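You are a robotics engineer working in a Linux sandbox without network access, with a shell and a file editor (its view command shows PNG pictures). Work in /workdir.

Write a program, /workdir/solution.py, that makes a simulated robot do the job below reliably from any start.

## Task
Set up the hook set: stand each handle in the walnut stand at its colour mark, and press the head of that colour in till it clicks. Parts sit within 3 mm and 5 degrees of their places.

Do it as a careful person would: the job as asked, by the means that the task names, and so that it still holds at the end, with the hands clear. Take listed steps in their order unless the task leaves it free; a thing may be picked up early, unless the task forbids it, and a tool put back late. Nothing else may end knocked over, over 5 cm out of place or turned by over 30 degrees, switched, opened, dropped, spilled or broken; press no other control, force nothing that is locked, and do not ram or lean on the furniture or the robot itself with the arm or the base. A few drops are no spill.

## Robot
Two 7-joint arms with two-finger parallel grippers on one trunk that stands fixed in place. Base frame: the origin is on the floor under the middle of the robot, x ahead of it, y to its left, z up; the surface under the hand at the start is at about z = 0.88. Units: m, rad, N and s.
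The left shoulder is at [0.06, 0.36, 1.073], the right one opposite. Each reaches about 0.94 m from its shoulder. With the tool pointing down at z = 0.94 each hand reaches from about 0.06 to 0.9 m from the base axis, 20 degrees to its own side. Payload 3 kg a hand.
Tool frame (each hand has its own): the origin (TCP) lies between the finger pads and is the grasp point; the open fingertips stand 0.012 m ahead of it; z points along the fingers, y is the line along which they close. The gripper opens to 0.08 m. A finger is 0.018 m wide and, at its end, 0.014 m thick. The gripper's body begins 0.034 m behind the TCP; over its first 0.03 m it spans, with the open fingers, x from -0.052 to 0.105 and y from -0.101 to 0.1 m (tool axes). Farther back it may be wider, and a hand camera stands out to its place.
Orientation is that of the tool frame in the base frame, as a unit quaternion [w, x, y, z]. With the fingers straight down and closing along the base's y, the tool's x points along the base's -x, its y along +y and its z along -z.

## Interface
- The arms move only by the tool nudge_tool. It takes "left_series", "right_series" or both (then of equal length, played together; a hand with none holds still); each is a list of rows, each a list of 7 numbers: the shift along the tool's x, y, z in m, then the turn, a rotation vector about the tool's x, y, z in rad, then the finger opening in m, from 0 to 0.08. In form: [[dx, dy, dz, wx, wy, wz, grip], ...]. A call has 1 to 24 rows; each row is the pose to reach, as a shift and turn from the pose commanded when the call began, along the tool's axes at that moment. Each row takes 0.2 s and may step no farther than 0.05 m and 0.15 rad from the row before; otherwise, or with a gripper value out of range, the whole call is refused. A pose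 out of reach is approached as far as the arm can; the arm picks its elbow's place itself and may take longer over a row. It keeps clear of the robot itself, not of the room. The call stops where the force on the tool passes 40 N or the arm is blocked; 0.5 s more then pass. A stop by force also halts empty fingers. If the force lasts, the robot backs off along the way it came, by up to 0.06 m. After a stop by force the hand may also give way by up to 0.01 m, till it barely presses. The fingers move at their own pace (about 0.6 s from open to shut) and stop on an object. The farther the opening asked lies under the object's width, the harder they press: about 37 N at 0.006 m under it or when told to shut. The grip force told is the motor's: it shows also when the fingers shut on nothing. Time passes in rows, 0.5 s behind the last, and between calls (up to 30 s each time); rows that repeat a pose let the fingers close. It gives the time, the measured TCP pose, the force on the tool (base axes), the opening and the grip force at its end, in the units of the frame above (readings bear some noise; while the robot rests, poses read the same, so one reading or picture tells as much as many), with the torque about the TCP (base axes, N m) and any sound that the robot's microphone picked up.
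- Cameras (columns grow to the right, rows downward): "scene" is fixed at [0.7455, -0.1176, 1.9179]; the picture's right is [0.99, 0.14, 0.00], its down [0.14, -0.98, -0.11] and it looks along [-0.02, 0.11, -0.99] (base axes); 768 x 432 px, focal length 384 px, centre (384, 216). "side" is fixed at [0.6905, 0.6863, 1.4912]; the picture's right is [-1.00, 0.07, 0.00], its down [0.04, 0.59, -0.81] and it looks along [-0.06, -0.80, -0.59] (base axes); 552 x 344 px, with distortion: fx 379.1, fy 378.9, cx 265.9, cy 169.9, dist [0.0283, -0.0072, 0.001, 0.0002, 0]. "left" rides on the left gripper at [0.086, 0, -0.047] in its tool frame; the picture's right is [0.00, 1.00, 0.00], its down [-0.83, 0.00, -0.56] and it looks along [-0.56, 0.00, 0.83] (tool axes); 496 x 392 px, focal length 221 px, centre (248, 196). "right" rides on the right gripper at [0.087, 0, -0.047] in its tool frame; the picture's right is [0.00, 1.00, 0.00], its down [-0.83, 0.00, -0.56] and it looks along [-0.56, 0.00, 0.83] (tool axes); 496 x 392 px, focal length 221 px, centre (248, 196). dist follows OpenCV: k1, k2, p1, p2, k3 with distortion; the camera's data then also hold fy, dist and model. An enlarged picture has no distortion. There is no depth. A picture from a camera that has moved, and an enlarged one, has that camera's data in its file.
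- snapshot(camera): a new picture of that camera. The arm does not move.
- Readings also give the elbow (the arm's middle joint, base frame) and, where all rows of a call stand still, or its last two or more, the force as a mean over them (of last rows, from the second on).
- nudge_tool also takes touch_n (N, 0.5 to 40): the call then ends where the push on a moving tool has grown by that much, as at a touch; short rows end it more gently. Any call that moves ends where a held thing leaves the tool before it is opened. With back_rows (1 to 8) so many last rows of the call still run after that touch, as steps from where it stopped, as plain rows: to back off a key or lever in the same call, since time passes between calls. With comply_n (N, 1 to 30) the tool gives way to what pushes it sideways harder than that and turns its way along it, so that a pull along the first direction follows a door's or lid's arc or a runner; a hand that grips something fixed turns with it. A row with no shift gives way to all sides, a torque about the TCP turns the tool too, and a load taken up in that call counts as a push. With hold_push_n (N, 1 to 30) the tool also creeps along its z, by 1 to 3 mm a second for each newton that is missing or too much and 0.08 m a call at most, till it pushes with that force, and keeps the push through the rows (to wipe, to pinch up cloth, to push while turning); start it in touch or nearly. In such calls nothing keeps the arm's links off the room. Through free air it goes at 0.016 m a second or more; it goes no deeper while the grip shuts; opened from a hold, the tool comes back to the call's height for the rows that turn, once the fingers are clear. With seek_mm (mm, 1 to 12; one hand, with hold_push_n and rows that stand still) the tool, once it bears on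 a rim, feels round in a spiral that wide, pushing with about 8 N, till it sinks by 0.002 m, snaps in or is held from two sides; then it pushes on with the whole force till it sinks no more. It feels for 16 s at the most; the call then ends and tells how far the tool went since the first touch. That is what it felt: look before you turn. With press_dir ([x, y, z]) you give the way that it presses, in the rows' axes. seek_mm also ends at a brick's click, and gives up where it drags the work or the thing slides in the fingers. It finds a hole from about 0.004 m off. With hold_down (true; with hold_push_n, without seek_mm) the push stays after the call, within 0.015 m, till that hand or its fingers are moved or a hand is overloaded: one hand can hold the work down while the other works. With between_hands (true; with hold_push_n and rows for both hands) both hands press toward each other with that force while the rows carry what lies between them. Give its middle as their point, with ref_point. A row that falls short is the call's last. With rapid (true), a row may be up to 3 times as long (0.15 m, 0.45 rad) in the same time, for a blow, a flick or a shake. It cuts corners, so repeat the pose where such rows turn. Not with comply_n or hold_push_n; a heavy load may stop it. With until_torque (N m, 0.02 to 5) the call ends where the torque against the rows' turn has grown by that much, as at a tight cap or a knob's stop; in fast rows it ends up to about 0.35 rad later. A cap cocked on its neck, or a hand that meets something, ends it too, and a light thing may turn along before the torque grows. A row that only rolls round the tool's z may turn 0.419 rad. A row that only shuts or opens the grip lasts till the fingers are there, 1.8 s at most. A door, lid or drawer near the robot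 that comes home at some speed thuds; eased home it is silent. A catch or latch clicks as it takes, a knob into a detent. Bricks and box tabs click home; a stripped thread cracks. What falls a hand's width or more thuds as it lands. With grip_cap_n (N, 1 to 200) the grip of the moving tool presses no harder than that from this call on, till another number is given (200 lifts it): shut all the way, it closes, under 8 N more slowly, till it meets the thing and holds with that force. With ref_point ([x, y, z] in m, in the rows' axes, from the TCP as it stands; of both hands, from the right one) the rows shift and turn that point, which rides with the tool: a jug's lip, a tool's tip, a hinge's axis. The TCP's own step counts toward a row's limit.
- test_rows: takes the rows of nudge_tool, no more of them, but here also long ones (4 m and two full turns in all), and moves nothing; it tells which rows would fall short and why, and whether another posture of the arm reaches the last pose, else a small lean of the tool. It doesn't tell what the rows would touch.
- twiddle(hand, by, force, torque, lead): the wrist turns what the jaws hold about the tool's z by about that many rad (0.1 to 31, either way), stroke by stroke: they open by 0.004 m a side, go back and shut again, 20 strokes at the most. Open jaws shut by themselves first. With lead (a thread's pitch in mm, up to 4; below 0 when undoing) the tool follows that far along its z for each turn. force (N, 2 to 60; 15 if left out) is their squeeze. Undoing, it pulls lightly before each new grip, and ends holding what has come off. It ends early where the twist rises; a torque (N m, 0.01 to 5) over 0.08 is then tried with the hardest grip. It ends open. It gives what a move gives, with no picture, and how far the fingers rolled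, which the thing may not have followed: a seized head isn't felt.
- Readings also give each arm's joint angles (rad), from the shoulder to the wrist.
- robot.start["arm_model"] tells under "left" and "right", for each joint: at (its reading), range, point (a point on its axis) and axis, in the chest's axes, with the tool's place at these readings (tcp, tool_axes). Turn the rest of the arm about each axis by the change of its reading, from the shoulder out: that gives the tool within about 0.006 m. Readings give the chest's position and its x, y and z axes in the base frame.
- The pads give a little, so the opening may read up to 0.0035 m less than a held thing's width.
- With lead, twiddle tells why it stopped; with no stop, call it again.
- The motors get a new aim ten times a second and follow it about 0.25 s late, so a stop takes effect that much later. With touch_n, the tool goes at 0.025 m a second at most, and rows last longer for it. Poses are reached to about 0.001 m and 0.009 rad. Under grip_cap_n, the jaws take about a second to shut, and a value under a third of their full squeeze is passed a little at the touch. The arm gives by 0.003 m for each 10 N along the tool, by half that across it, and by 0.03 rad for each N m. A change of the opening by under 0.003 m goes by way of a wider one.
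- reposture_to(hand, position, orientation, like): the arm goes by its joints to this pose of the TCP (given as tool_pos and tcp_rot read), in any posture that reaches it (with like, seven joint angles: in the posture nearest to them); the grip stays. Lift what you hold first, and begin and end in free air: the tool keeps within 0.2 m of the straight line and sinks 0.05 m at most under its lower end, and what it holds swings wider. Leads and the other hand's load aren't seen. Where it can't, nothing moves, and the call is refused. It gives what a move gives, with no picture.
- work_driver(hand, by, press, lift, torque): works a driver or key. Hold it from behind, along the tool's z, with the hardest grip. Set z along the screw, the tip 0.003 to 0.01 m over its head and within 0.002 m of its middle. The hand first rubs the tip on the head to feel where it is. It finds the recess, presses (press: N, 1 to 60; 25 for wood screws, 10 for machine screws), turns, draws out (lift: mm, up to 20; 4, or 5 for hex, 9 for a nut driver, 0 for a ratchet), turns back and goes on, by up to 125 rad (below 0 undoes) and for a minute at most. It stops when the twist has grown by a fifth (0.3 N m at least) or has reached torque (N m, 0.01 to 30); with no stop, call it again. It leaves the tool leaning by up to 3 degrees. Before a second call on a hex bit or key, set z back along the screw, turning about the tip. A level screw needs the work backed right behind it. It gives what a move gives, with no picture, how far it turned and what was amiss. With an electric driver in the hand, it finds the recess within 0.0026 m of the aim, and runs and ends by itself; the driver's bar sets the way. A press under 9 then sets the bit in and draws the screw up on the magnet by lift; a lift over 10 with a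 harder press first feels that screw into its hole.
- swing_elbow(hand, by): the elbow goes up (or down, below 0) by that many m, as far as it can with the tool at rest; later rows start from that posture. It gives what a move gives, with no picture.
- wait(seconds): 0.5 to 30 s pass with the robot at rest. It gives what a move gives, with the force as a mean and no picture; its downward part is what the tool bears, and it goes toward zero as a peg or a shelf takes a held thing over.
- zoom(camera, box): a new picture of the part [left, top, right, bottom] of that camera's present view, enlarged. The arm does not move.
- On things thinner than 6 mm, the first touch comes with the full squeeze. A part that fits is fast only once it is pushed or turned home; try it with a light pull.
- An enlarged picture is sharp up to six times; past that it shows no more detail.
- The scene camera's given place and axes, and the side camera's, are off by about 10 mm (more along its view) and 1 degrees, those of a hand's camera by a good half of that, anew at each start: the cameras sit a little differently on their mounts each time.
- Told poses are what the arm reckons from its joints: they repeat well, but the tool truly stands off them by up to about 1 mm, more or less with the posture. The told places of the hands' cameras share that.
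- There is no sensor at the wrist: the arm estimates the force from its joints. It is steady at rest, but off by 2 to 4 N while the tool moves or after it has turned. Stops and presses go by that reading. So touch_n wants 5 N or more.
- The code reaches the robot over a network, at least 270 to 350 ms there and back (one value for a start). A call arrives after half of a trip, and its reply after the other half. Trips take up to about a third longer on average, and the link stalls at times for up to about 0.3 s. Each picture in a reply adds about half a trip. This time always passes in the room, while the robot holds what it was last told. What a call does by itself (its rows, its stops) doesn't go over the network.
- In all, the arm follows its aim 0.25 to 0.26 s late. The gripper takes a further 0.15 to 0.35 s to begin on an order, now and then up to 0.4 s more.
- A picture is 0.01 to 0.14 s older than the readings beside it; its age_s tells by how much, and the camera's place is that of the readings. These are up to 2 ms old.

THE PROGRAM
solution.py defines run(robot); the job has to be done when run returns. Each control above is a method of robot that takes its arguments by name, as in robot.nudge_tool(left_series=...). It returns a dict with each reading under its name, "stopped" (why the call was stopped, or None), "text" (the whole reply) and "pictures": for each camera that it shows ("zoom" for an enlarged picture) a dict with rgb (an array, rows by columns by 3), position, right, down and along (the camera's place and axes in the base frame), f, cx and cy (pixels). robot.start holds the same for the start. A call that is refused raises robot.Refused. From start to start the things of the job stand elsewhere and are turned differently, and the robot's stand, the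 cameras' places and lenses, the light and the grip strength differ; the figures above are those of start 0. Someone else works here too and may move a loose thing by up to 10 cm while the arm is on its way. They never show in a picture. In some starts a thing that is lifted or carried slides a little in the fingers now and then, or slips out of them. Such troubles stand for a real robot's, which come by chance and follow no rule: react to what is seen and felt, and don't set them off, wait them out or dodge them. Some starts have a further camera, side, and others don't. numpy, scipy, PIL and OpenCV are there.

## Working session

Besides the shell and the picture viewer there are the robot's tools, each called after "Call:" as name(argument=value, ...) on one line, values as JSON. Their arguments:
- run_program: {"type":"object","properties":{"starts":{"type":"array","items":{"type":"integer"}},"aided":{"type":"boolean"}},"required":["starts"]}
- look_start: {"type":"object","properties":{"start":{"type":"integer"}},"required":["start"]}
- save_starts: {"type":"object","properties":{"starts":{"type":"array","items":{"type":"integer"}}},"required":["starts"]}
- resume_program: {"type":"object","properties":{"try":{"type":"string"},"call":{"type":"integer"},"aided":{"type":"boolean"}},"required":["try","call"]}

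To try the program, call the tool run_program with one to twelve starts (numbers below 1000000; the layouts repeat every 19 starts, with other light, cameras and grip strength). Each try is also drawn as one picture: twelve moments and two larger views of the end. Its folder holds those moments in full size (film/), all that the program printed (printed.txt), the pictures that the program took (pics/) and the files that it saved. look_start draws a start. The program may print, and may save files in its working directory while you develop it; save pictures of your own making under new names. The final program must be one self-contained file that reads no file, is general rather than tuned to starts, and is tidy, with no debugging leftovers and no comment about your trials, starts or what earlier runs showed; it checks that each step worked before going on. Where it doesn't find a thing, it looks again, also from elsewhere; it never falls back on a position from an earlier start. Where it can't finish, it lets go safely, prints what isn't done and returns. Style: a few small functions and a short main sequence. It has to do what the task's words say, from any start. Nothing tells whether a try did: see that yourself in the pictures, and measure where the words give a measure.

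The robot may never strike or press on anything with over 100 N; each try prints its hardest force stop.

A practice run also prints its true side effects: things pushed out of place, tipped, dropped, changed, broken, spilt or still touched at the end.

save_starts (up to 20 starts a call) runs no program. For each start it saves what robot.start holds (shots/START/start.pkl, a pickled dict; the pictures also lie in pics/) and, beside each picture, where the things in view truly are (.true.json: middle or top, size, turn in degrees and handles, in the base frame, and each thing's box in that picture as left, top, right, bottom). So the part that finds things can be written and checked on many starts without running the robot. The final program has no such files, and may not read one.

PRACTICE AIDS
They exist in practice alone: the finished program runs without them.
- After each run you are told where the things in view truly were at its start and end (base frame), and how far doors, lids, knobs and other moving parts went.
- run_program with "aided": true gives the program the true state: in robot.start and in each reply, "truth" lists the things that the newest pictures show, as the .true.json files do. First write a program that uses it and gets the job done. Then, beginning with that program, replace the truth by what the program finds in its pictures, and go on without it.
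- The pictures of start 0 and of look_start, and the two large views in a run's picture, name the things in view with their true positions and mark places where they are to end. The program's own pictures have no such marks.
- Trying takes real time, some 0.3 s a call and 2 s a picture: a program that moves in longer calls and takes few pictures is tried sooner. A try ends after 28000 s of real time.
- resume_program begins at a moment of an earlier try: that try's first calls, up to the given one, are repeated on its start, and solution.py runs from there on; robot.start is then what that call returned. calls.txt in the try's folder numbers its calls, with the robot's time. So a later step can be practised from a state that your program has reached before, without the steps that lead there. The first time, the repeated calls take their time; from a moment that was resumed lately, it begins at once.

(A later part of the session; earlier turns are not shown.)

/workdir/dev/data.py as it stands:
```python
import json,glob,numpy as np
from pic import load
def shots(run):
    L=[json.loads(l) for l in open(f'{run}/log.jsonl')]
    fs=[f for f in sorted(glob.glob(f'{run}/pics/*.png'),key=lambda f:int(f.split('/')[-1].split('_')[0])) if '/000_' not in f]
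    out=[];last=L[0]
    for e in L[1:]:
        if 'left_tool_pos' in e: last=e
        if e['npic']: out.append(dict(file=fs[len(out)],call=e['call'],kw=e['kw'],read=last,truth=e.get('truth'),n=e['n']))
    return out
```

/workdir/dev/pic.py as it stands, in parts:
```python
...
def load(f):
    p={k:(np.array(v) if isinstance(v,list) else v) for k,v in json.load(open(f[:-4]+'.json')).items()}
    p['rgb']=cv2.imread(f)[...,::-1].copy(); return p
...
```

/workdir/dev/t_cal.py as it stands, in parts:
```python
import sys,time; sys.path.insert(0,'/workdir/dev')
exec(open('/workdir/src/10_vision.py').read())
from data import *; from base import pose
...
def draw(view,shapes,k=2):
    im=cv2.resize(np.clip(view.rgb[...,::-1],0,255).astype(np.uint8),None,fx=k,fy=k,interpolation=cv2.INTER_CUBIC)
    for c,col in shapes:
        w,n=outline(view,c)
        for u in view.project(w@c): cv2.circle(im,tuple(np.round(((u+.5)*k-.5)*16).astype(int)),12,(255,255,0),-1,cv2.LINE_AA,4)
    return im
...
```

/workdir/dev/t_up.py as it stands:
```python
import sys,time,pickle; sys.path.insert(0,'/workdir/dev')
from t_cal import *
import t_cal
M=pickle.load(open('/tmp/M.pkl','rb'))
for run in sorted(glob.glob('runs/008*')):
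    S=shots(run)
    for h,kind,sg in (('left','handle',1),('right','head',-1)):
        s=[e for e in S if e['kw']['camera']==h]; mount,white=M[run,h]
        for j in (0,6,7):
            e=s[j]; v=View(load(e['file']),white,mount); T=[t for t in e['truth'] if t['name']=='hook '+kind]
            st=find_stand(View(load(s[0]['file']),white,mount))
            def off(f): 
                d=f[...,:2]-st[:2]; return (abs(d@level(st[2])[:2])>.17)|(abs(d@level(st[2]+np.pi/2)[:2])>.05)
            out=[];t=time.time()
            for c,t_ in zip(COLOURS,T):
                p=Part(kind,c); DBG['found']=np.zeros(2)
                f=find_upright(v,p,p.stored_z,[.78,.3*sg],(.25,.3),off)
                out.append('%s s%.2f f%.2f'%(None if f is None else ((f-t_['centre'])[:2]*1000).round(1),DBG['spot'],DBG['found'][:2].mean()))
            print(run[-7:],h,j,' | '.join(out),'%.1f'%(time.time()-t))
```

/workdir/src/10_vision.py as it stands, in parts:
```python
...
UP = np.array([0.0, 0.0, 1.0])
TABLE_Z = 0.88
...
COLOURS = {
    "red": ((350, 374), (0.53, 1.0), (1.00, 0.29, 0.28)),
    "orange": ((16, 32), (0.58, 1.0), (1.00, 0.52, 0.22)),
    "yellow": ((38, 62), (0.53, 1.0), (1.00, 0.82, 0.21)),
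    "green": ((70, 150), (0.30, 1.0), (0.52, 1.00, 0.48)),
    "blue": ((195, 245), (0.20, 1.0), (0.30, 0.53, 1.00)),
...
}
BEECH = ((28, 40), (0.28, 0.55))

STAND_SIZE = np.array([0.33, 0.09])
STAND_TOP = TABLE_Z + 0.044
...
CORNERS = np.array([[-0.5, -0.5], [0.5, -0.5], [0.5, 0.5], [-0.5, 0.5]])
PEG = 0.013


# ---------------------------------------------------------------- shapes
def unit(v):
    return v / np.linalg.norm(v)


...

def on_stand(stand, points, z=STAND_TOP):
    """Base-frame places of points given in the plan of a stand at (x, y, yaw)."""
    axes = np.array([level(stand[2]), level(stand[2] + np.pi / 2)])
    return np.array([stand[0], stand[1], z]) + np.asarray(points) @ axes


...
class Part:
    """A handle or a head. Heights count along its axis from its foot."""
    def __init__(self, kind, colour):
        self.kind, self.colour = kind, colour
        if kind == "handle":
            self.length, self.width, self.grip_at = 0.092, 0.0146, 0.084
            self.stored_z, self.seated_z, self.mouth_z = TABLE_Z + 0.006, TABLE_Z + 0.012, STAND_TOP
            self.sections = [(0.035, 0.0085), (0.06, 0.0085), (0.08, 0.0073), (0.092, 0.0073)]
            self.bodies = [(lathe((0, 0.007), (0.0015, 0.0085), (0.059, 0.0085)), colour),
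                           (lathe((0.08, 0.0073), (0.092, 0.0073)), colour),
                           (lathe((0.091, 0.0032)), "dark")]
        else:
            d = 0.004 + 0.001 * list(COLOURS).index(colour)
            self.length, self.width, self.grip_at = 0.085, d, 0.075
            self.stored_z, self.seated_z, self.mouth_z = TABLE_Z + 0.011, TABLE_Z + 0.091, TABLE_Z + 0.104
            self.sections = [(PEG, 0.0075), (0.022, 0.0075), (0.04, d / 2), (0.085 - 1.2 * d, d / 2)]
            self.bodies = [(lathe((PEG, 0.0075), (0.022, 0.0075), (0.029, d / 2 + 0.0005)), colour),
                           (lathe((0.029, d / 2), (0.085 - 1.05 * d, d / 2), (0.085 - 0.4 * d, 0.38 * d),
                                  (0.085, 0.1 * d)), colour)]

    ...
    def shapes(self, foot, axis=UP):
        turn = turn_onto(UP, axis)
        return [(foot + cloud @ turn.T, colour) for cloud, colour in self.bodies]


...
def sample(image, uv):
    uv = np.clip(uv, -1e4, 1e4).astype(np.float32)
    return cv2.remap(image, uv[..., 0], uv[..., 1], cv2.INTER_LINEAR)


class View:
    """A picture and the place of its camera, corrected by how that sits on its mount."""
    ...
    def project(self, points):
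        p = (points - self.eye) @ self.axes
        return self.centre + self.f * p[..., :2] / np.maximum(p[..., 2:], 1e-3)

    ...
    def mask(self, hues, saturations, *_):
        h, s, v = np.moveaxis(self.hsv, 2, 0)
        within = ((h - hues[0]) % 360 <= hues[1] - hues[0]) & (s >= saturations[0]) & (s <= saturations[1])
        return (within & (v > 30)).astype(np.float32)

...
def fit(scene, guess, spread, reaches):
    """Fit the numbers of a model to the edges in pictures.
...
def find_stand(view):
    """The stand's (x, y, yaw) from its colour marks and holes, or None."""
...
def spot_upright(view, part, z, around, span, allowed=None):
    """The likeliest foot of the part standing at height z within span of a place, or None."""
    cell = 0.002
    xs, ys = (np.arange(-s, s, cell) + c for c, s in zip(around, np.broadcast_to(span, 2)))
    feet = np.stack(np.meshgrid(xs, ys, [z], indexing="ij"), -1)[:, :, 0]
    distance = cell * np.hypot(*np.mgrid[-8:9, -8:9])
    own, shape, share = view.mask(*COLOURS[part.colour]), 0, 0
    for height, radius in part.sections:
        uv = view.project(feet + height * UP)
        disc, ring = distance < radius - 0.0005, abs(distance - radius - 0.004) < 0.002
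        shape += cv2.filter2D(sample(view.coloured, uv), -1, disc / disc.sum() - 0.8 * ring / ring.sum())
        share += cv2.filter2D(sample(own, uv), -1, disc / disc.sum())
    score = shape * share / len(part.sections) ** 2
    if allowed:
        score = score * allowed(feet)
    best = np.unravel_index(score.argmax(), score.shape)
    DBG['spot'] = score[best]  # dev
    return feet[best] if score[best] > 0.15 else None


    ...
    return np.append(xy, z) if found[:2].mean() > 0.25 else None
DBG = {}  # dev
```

```bash
cd /workdir && python - <<'E'
s=open('src/10_vision.py').read()
s=s.replace('''    own, shape, share = view.mask(*COLOURS[part.colour]), 0, 0
''','''    # Bare metal mirrors the wood, which turns a part's hue toward that of the next colour.
    own = view.mask(*COLOURS[part.colour]) - view.mask(*list(COLOURS.values())[part.index - 1])
    shape = share = 0
''').replace("score = shape * share /","score = np.maximum(shape, 0) * share /")
s=s.replace('''        self.kind, self.colour = kind, colour
''','''        self.kind, self.colour, self.index = kind, colour, list(COLOURS).index(colour)
''').replace("0.001 * list(COLOURS).index(colour)","0.001 * self.index")
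open('src/10_vision.py','w').write(s)
E
python dev/t_up.py | sed 's/ f0\.[0-9]*//g'; python -c "
import cv2,glob
for f in ['runs/008_start5/pics/029_zoom.png']+glob.glob('runs/009_start0/pics/*zoom.png'): print(cv2.imread(f).shape)"
```

```text
start12 left 0 [-0.1  0.5] s0.69 | [-0.4  0.3] s0.64 | [ 0.4 -0.5] s0.62 | [-0.1  0.5] s0.74 | [0.2 0.8] s0.67 | [0.7 0.1] s0.65 | [0.1 0.3] s0.60 0.6
start12 left 6 [-0.2 -0.4] s0.71 | [-0.2  0. ] s0.67 | [ 0.3 -0.3] s0.69 | [-0.1 -0.4] s0.75 | [-0.3  0.6] s0.71 | [ 0.8 -0.4] s0.66 | [ 0.3 -0.1] s0.64 0.6
start12 left 7 [-0.2 -0.5] s0.64 | None s0.43 | [ 0.4 -1.1] s0.69 | [ 0. -1.] s0.67 | None s0.26 | [ 0.8 -0.8] s0.62 | [ 0.1 -0.9] s0.65 0.5
start12 right 0 [-1.4 -0.1] s0.40 | [-1.5  0.1] s0.76 | [-0.8  1. ] s0.46 | [-0.8 -0. ] s0.36 | [-1.4  0.5] s0.42 | [-1.1 -0.3] s0.28 | None s0.15 0.5
start12 right 6 [-1.7  0.1] s0.72 | [-1.6  0. ] s0.83 | [-0.6  0.7] s0.66 | [-0.9  0.2] s0.66 | [-1.4  0.2] s0.76 | [-1.2 -0. ] s0.58 | [-1.4 -0.3] s0.21 0.5
start12 right 7 [-1.5 -0. ] s0.65 | [-1.6  0.2] s0.85 | [-0.8  1. ] s0.66 | [-0.9  0.1] s0.75 | [-1.3  0.3] s0.79 | [-1.   0.1] s0.54 | [-1.6 -0.2] s0.48 0.5
start13 left 0 [-1.6 -0.5] s0.60 | [-0.1 -1.8] s0.64 | [-0.2 -0.1] s0.61 | [-0.3 -0. ] s0.72 | [-1.3 -0.2] s0.57 | [-0.6  0. ] s0.65 | [-0.2 -0. ] s0.63 0.5
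start13 left 6 [-1.   0.5] s0.70 | [-0.2 -0. ] s0.66 | [0.  0.3] s0.72 | [0.1 0.2] s0.71 | [-1.1  0. ] s0.62 | [-0.3  0.7] s0.71 | [-0.   0.8] s0.63 0.6
start13 left 7 [-0.9  0.4] s0.63 | [-0.3 -0.5] s0.69 | [-0.2  0. ] s0.65 | None s0.00 | [-0.8 -0.1] s0.67 | [-0.4  0.3] s0.60 | None s0.06 0.5
start13 right 0 [0.3 0.1] s0.57 | [1.1 0.9] s0.81 | [-0.7  1.2] s0.39 | [-0.4  1.3] s0.48 | [ 0.2 -0.3] s0.61 | [-0.1  0.4] s0.49 | [0.5 0.6] s0.38 0.5
start13 right 6 [-0.6  0.6] s0.80 | [-0.1  0.5] s0.83 | [-0.8  0.6] s0.32 | [-0.9  1. ] s0.65 | [-0.1  0.7] s0.46 | [-0.4 -0. ] s0.80 | [0.2 0.6] s0.47 0.5
start13 right 7 [-0.7  0.1] s0.71 | [-0.2  0.7] s0.83 | [-0.8  0.4] s0.68 | [-0.9  0.9] s0.71 | [-0.3  0.4] s0.75 | [-0.8  0.1] s0.65 | [-0.1  0.6] s0.46 0.5
_start5 left 0 [-0.9 -0.6] s0.68 | [-1.  -0.6] s0.62 | [-1.2  0.5] s0.66 | [-0.7 -0.4] s0.69 | [-0.8 -0.6] s0.68 | [-0.8 -0.5] s0.66 | [0.1 0.1] s0.65 0.5
_start5 left 6 [-0.6 -0.2] s0.72 | [-1.1 -0.6] s0.63 | [-1. -0.] s0.77 | [-0.7 -0.3] s0.73 | [-0.9 -0.4] s0.70 | [-0.9 -0.5] s0.74 | [-0.2  0.1] s0.64 0.5
_start5 left 7 [ 0.4 -0.1] s0.61 | [ 0.  -0.4] s0.69 | [0.  0.4] s0.65 | None s0.00 | [ 0.3 -0.3] s0.67 | [ 0.3 -0.3] s0.59 | None s0.08 0.5
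_start5 right 0 [ 0.3 -0.5] s0.40 | [0.7 0.1] s0.79 | [-0.1  0.7] s0.35 | [0.1 0.2] s0.73 | [0.4 0.3] s0.53 | [ 0.  -0.6] s0.32 | [-0.2 -0.7] s0.40 0.5
_start5 right 6 [ 0.5 -0. ] s0.82 | [0.7 0.5] s0.85 | [0.7 1.1] s0.58 | [0.3 0.6] s0.69 | [0.5 0.4] s0.83 | [0.1 0.2] s0.44 | [ 0.  -0.1] s0.40 0.6
_start5 right 7 [ 0.4 -0.5] s0.66 | [0.7 0.4] s0.83 | [0.4 0.9] s0.78 | [0.  0.6] s0.76 | [0.3 0.3] s0.83 | [ 0.  -0.2] s0.73 | [-0.2 -0.1] s0.39 0.5
(392, 496, 3)
(347, 552, 3)
(347, 552, 3)
```

```bash
cd /workdir && python - <<'E'
s=open('src/10_vision.py').read()
s=s.replace('''DBG = {}  # dev
''','''

def find_held(view, part, foot, axis, across):
    """The foot and axis of a part between fingers that close along across, from a guess, or None."""
    axes = np.array([unit(np.cross(across, axis)), across, axis])

    def pose(x):
        tilted = unit(axis + x[3:] @ axes[:2])
        return foot + part.grip_at * (axis - tilted) + x[:3] @ axes, tilted

    x, found = fit(lambda x: [(view, *s) for s in part.shapes(*pose(x))], np.zeros(5),
                   [0.002, 0.0005, 0.002, 0.05, 0.005], (0.006, 0.003, 0.0015, 0.0007))
    DBG['held'] = x, found  # dev
    return pose(x) if found[0] > 0.3 else None


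def find_front(view):
    """The x of the table's front edge: the plainest straight step in colour ahead of the robot."""
    places = grid([0.6, view.eye[1] / 2], [0.15, 0.25], TABLE_Z)
    rgb = sample(view.rgb, view.project(places))
    steps = np.percentile(np.linalg.norm(rgb[4:] - rgb[:-4], axis=2), 40, axis=1)
    return places[steps.argmax() + 2, 0, 0]


def find_blocks(view, places):
    """Which places of a grid on the table are taken by a beech block."""
    beech = np.maximum(view.mask(*BEECH), view.coloured)
    taken = np.minimum(*(sample(beech, view.project(places + height * UP)) for height in (0, 0.024))) > 0.5
    return cv2.morphologyEx(taken.astype(np.uint8), cv2.MORPH_OPEN, np.ones((12, 12))) > 0
DBG = {}  # dev
''')
s=s.replace('''    cell = 0.002
    xs, ys = (np.arange(-s, s, cell) + c for c, s in zip(around, np.broadcast_to(span, 2)))
    feet = np.stack(np.meshgrid(xs, ys, [z], indexing="ij"), -1)[:, :, 0]
    distance = cell * np''','''    feet = grid(around, span, z)
    distance = CELL * np''')
s=s.replace('''def on_stand(''','''def grid(middle, span, z):
    """Places at the height z, CELL apart, within span of a middle in x and y."""
    xs, ys = (np.arange(-s, s, CELL) + c for c, s in zip(middle, np.broadcast_to(span, 2)))
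    return np.stack(np.meshgrid(xs, ys, [z], indexing="ij"), -1)[:, :, 0]


def on_stand(''').replace("PEG = 0.013\n","PEG = 0.013\nCELL = 0.002\n")
open('src/10_vision.py','w').write(s)
E
cat > dev/t_tab.py <<'E'
import sys,time,pickle; sys.path.insert(0,'/workdir/dev')
from t_cal import *
M=pickle.load(open('/tmp/M.pkl','rb'))
rows=[];held=[]
for run in sorted(glob.glob('runs/008*')):
    S=shots(run); row=[]
    for h,kind in (('left','handle'),('right','head')):
        s=[e for e in S if e['kw']['camera']==h]; mount,white=M[run,h]
        for j in (0,6):
            v=View(load(s[j]['file']),white,mount); fr=find_front(v)
            g=grid([.8,0],[.32,.55],TABLE_Z); im=np.clip(sample(v.rgb,v.project(g)),0,255).astype(np.uint8)[...,::-1].copy()
            b=find_blocks(v,g); cv2.drawContours(im,cv2.findContours(b.astype(np.uint8),cv2.RETR_LIST,1)[0],-1,(255,0,255),2)
            for x in (fr,fr+.42): im[min(len(im)-1,int((x-.48)/CELL))]=(0,255,0)
            row.append(cv2.resize(im[::-1,::-1],None,fx=.8,fy=.8))
        for k,j in ((0,9),(2,12),(6,15)):
            e=s[j]; v=View(load(e['file']),white,mount); p=Part(kind,list(COLOURS)[k]); T=[t for t in e['truth'] if t['name']=='hook '+kind][k]
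            pos,R=pose(e['read'],h); fw=unit(np.cross(R[:,1],UP))*-1
            g=pos+0.0015*fw-p.grip_at*UP; t=time.time()
            r=find_held(v,p,g,UP,R[:,1]); x,f=DBG['held']
            out=[]
            for dx,dz,a in ((.003,.004,.1),(-.003,.004,-.1),(0,.008,0)):
                ax=unit(UP+a*fw); q=find_held(v,p,g+dx*fw+dz*UP+p.grip_at*(UP-ax),ax,R[:,1]); out.append(None if q is None or r is None else ((q[0]-r[0])*1000).round(1))
            print(p,x*1000,f,None if r is None else (r[0]+r[1]*p.length/2-T['centre'])*1000,T['tilt'],*out)
            held.append(cv2.resize(draw(v,p.shapes(*(r or (g,UP))),2)[:,300:750],None,fx=.42,fy=.42,interpolation=cv2.INTER_AREA))
    rows.append(np.hstack(row))
cv2.imwrite('/tmp/a.png',np.vstack(rows)); cv2.imwrite('/tmp/b.png',np.vstack([np.hstack(held[:9]),np.hstack(held[9:])]))
E
python dev/t_tab.py
```

```text
red handle [ 0.34  0.11 -0.67  5.04  5.37] [0.58 0.48 0.92] [-0.06 -1.02  0.43] 0 [-0.  0. -0.] [ 0.2 -0.   9. ] [1.  0.  6.8]
yellow handle [ -0.44   0.46   0.15  -6.36 -10.76] [0.33 0.42 0.92] [ 0.23 -0.49  0.45] 1 [ 0.   0.  -0.2] None [ 1.2 -0.1  7.5]
pink handle [-0.25  0.11 -1.01 10.07 -0.07] [0.62 0.5  0.85] [-0.08 -0.71  0.1 ] 0 [ 0.  0. -0.] [ 2.1 -0.4 11.8] [-0.  -0.  -0.1]
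red head [ -1.52  -0.14   4.48 -42.51   7.85] [0.88 0.31] [0.7  0.38 5.11] 1 [0.1 0.  0.8] [ 2.6  0.4 -2.7] [ 3.4  0.6 -2.9]
yellow head [-0.92 -0.31  1.45 -9.6   3.41] [0.67 0.35] [-0.61 -0.21  1.75] 0 [0.1 0.1 0.9] [ 3.7  1.2 -0.5] [ 3.6  1.2 -0.5]
pink head [ 0.74 -0.23  1.3  -4.29  0.61] [0.62 0.35] [ 0.   -0.27  1.6 ] 0 [0.2 0.1 1.3] [ 2.7  0.7 -0.5] [2.7 0.7 0.3]
red handle [ 1.01 -0.4  -1.33  5.67  0.28] [0.48 0.52 0.98] [-1.32  0.54 -0.83] 0 [ 0.1 -0.1  0.3] [ 1.1 -0.   5.5] [ 1.1 -0.   5.3]
yellow handle [  1.54  -0.49  -2.12  13.65 -11.89] [0.44 0.54 0.94] [-1.32  0.4  -2.02] 1 [-0.1  0.   0. ] [0.4 0.1 5.6] [0.7 0.1 6.1]
pink handle [ 1.16 -0.39 -1.63 -3.75 -8.14] [0.65 0.5  0.96] [-1.    0.48 -1.12] 1 [0. 0. 0.] None [-1.2  0.2 11.7]
red head [ -1.31  -1.18   2.53 -23.66   3.11] [0.73 0.27] [0.43 0.28 3.54] 1 [-0.3 -0.1 -0.9] [ 3.1  1.  -2.1] [ 3.   0.9 -2.1]
yellow head [ 0.91 -1.16  0.26  1.72  0.48] [0.6  0.33] [-1.28  0.72 -0.14] 0 [0.4 0.3 3.9] [2.7 1.2 2. ] [2.6 1.2 2. ]
pink head [ -1.4   -0.96   1.54 -15.86  -1.09] [0.69 0.42] [0.26 0.32 1.64] 0 [0.  0.  0.3] [ 2.1  0.6 -0. ] [1.7 0.6 0.9]
red handle [ 0.46  0.57 -2.58  7.12  3.61] [0.54 0.6  0.94] [-0.58 -0.6  -1.48] 0 [0. 0. 0.] [1.2 0.1 4.5] [1.2 0.1 4.4]
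yellow handle [ 1.83  0.21 -2.08 -0.2   3.66] [0.6  0.6  0.92] [-1.15 -0.64 -1.28] 0 [ 0.  -0.   0.1] [1.2 0.1 4.7] [1.2 0.1 4.7]
pink handle [ 0.34  0.23 -1.3  -2.49 -0.06] [0.69 0.62 0.88] [-0.55  0.04 -0.6 ] 0 [-0.  -0.  -0.2] [1.2 0.1 4.4] [1.2 0.1 4.5]
red head [ 0.56  0.03 -1.41  5.63 -4.36] [0.71 0.48] [ 0.03 -0.38 -0.51] 0 [0.3 0.1 1.7] [3.4 1.4 3.5] [3.  1.2 3.6]
yellow head [ -1.69  -0.36   1.42 -24.47  -5.07] [0.65 0.38] [ 1.12 -0.17  2.13] 1 [-0.   0.   0.8] [2.2 1.3 1.7] [3.4 2.2 0.9]
pink head [-0.39 -0.01  1.45 -0.55 -3.87] [0.65 0.21] [ 1.24 -0.17  1.65] 1 [0.4 0.2 2.8] [ 2.2  1.1 -0.2] [1.3 0.8 1.1]
```

View /tmp/a.png

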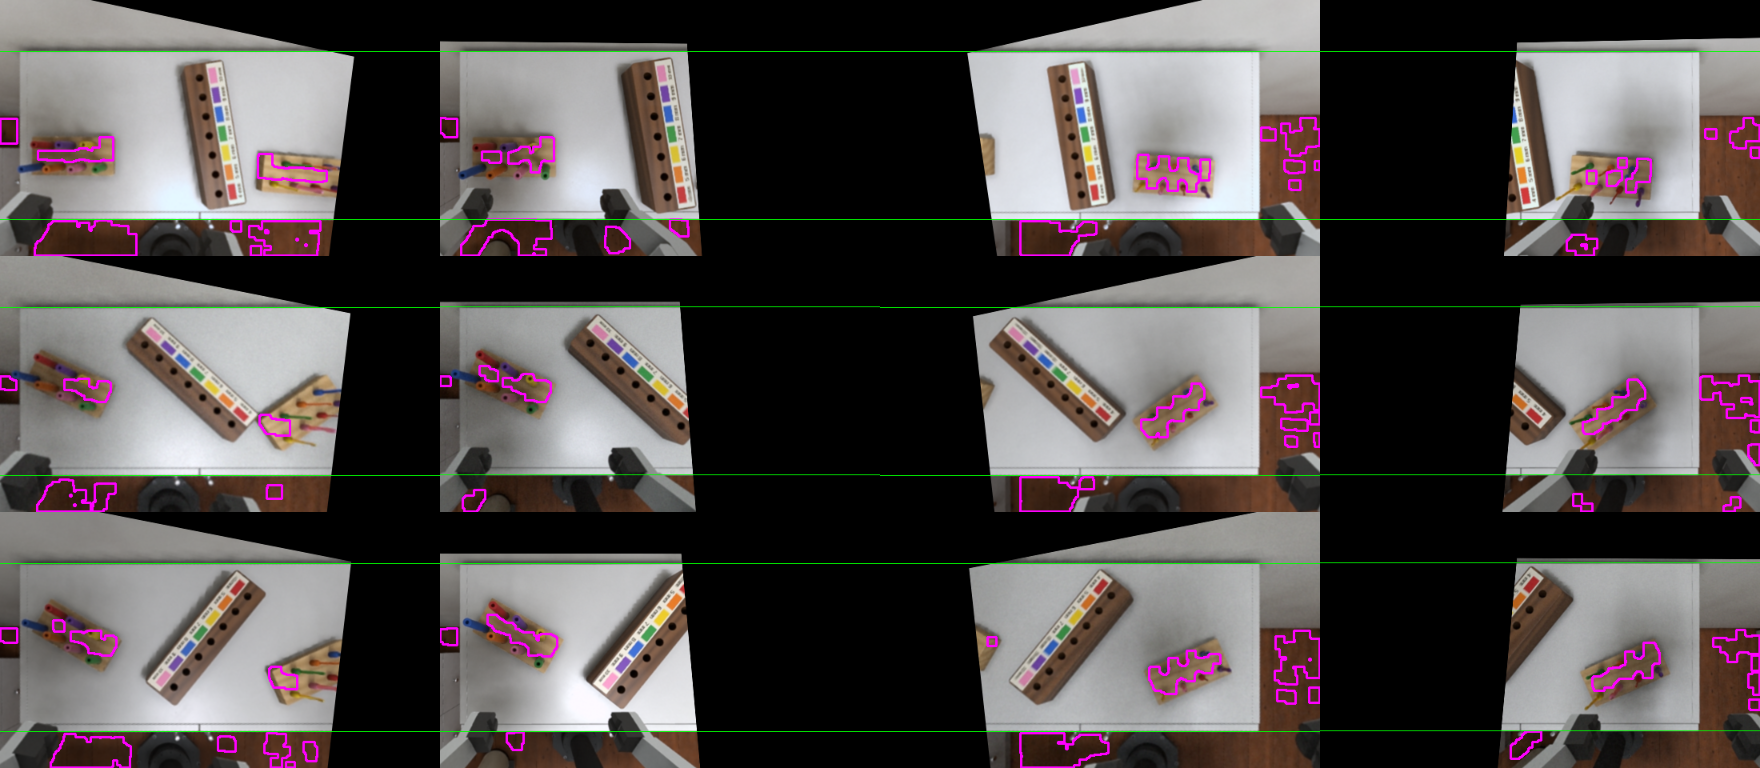

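View /tmp/b.png

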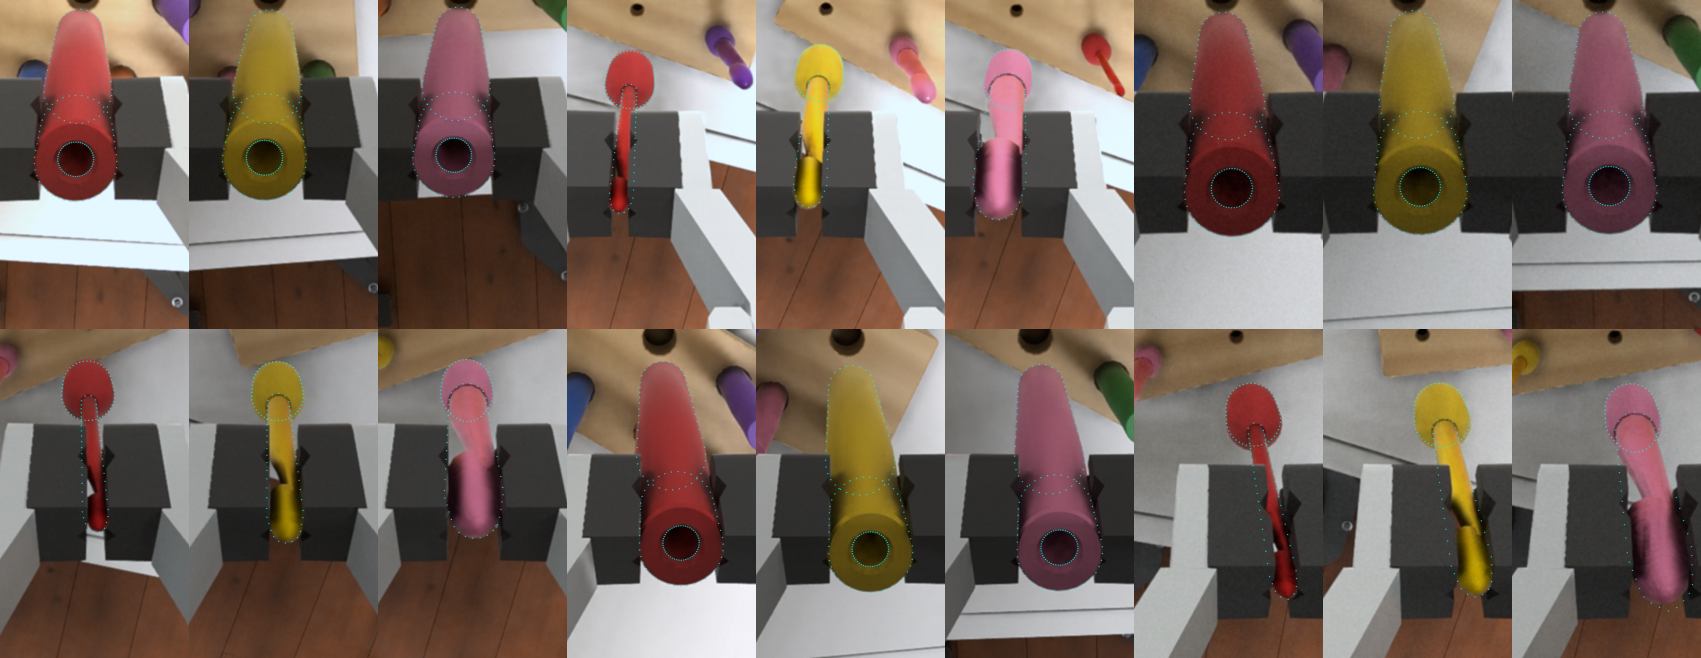

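```bash
cd /workdir && python - <<'E'
s=open('src/10_vision.py').read()
old=s[s.index('def find_blocks'):s.index('DBG = {}')]
s=s.replace(old,'''def find_clutter(view, places, stand):
    """Which places of a grid on the table are taken by something other than the stand."""
    things = view.mask((0, 360), (0.22, 1.0))
    box = np.vstack([on_stand(stand, CORNERS * (STAND_SIZE + 0.008), z) for z in (TABLE_Z, STAND_TOP)])
    things = cv2.morphologyEx(things, cv2.MORPH_CLOSE, np.ones((9, 9)))
    cv2.fillConvexPoly(things, cv2.convexHull(view.project(box).round().astype(np.int32)), 0)
    taken = np.minimum(*(sample(things, view.project(places + height * UP)) for height in (0, 0.024))) > 0.5
    return cv2.morphologyEx(taken.astype(np.uint8), cv2.MORPH_OPEN, np.ones((7, 7))) > 0
''').replace('BEECH = ((28, 40), (0.28, 0.55))\n','')
open('src/10_vision.py','w').write(s)
s=open('dev/t_tab.py').read()
s=s.replace("find_blocks(v,g)","find_clutter(v,g,find_stand(View(load(s[0]['file']),white,mount)))")
open('dev/t_tab.py','w').write(s)
E
python dev/t_tab.py >/dev/null
```

```text
(no output)
```

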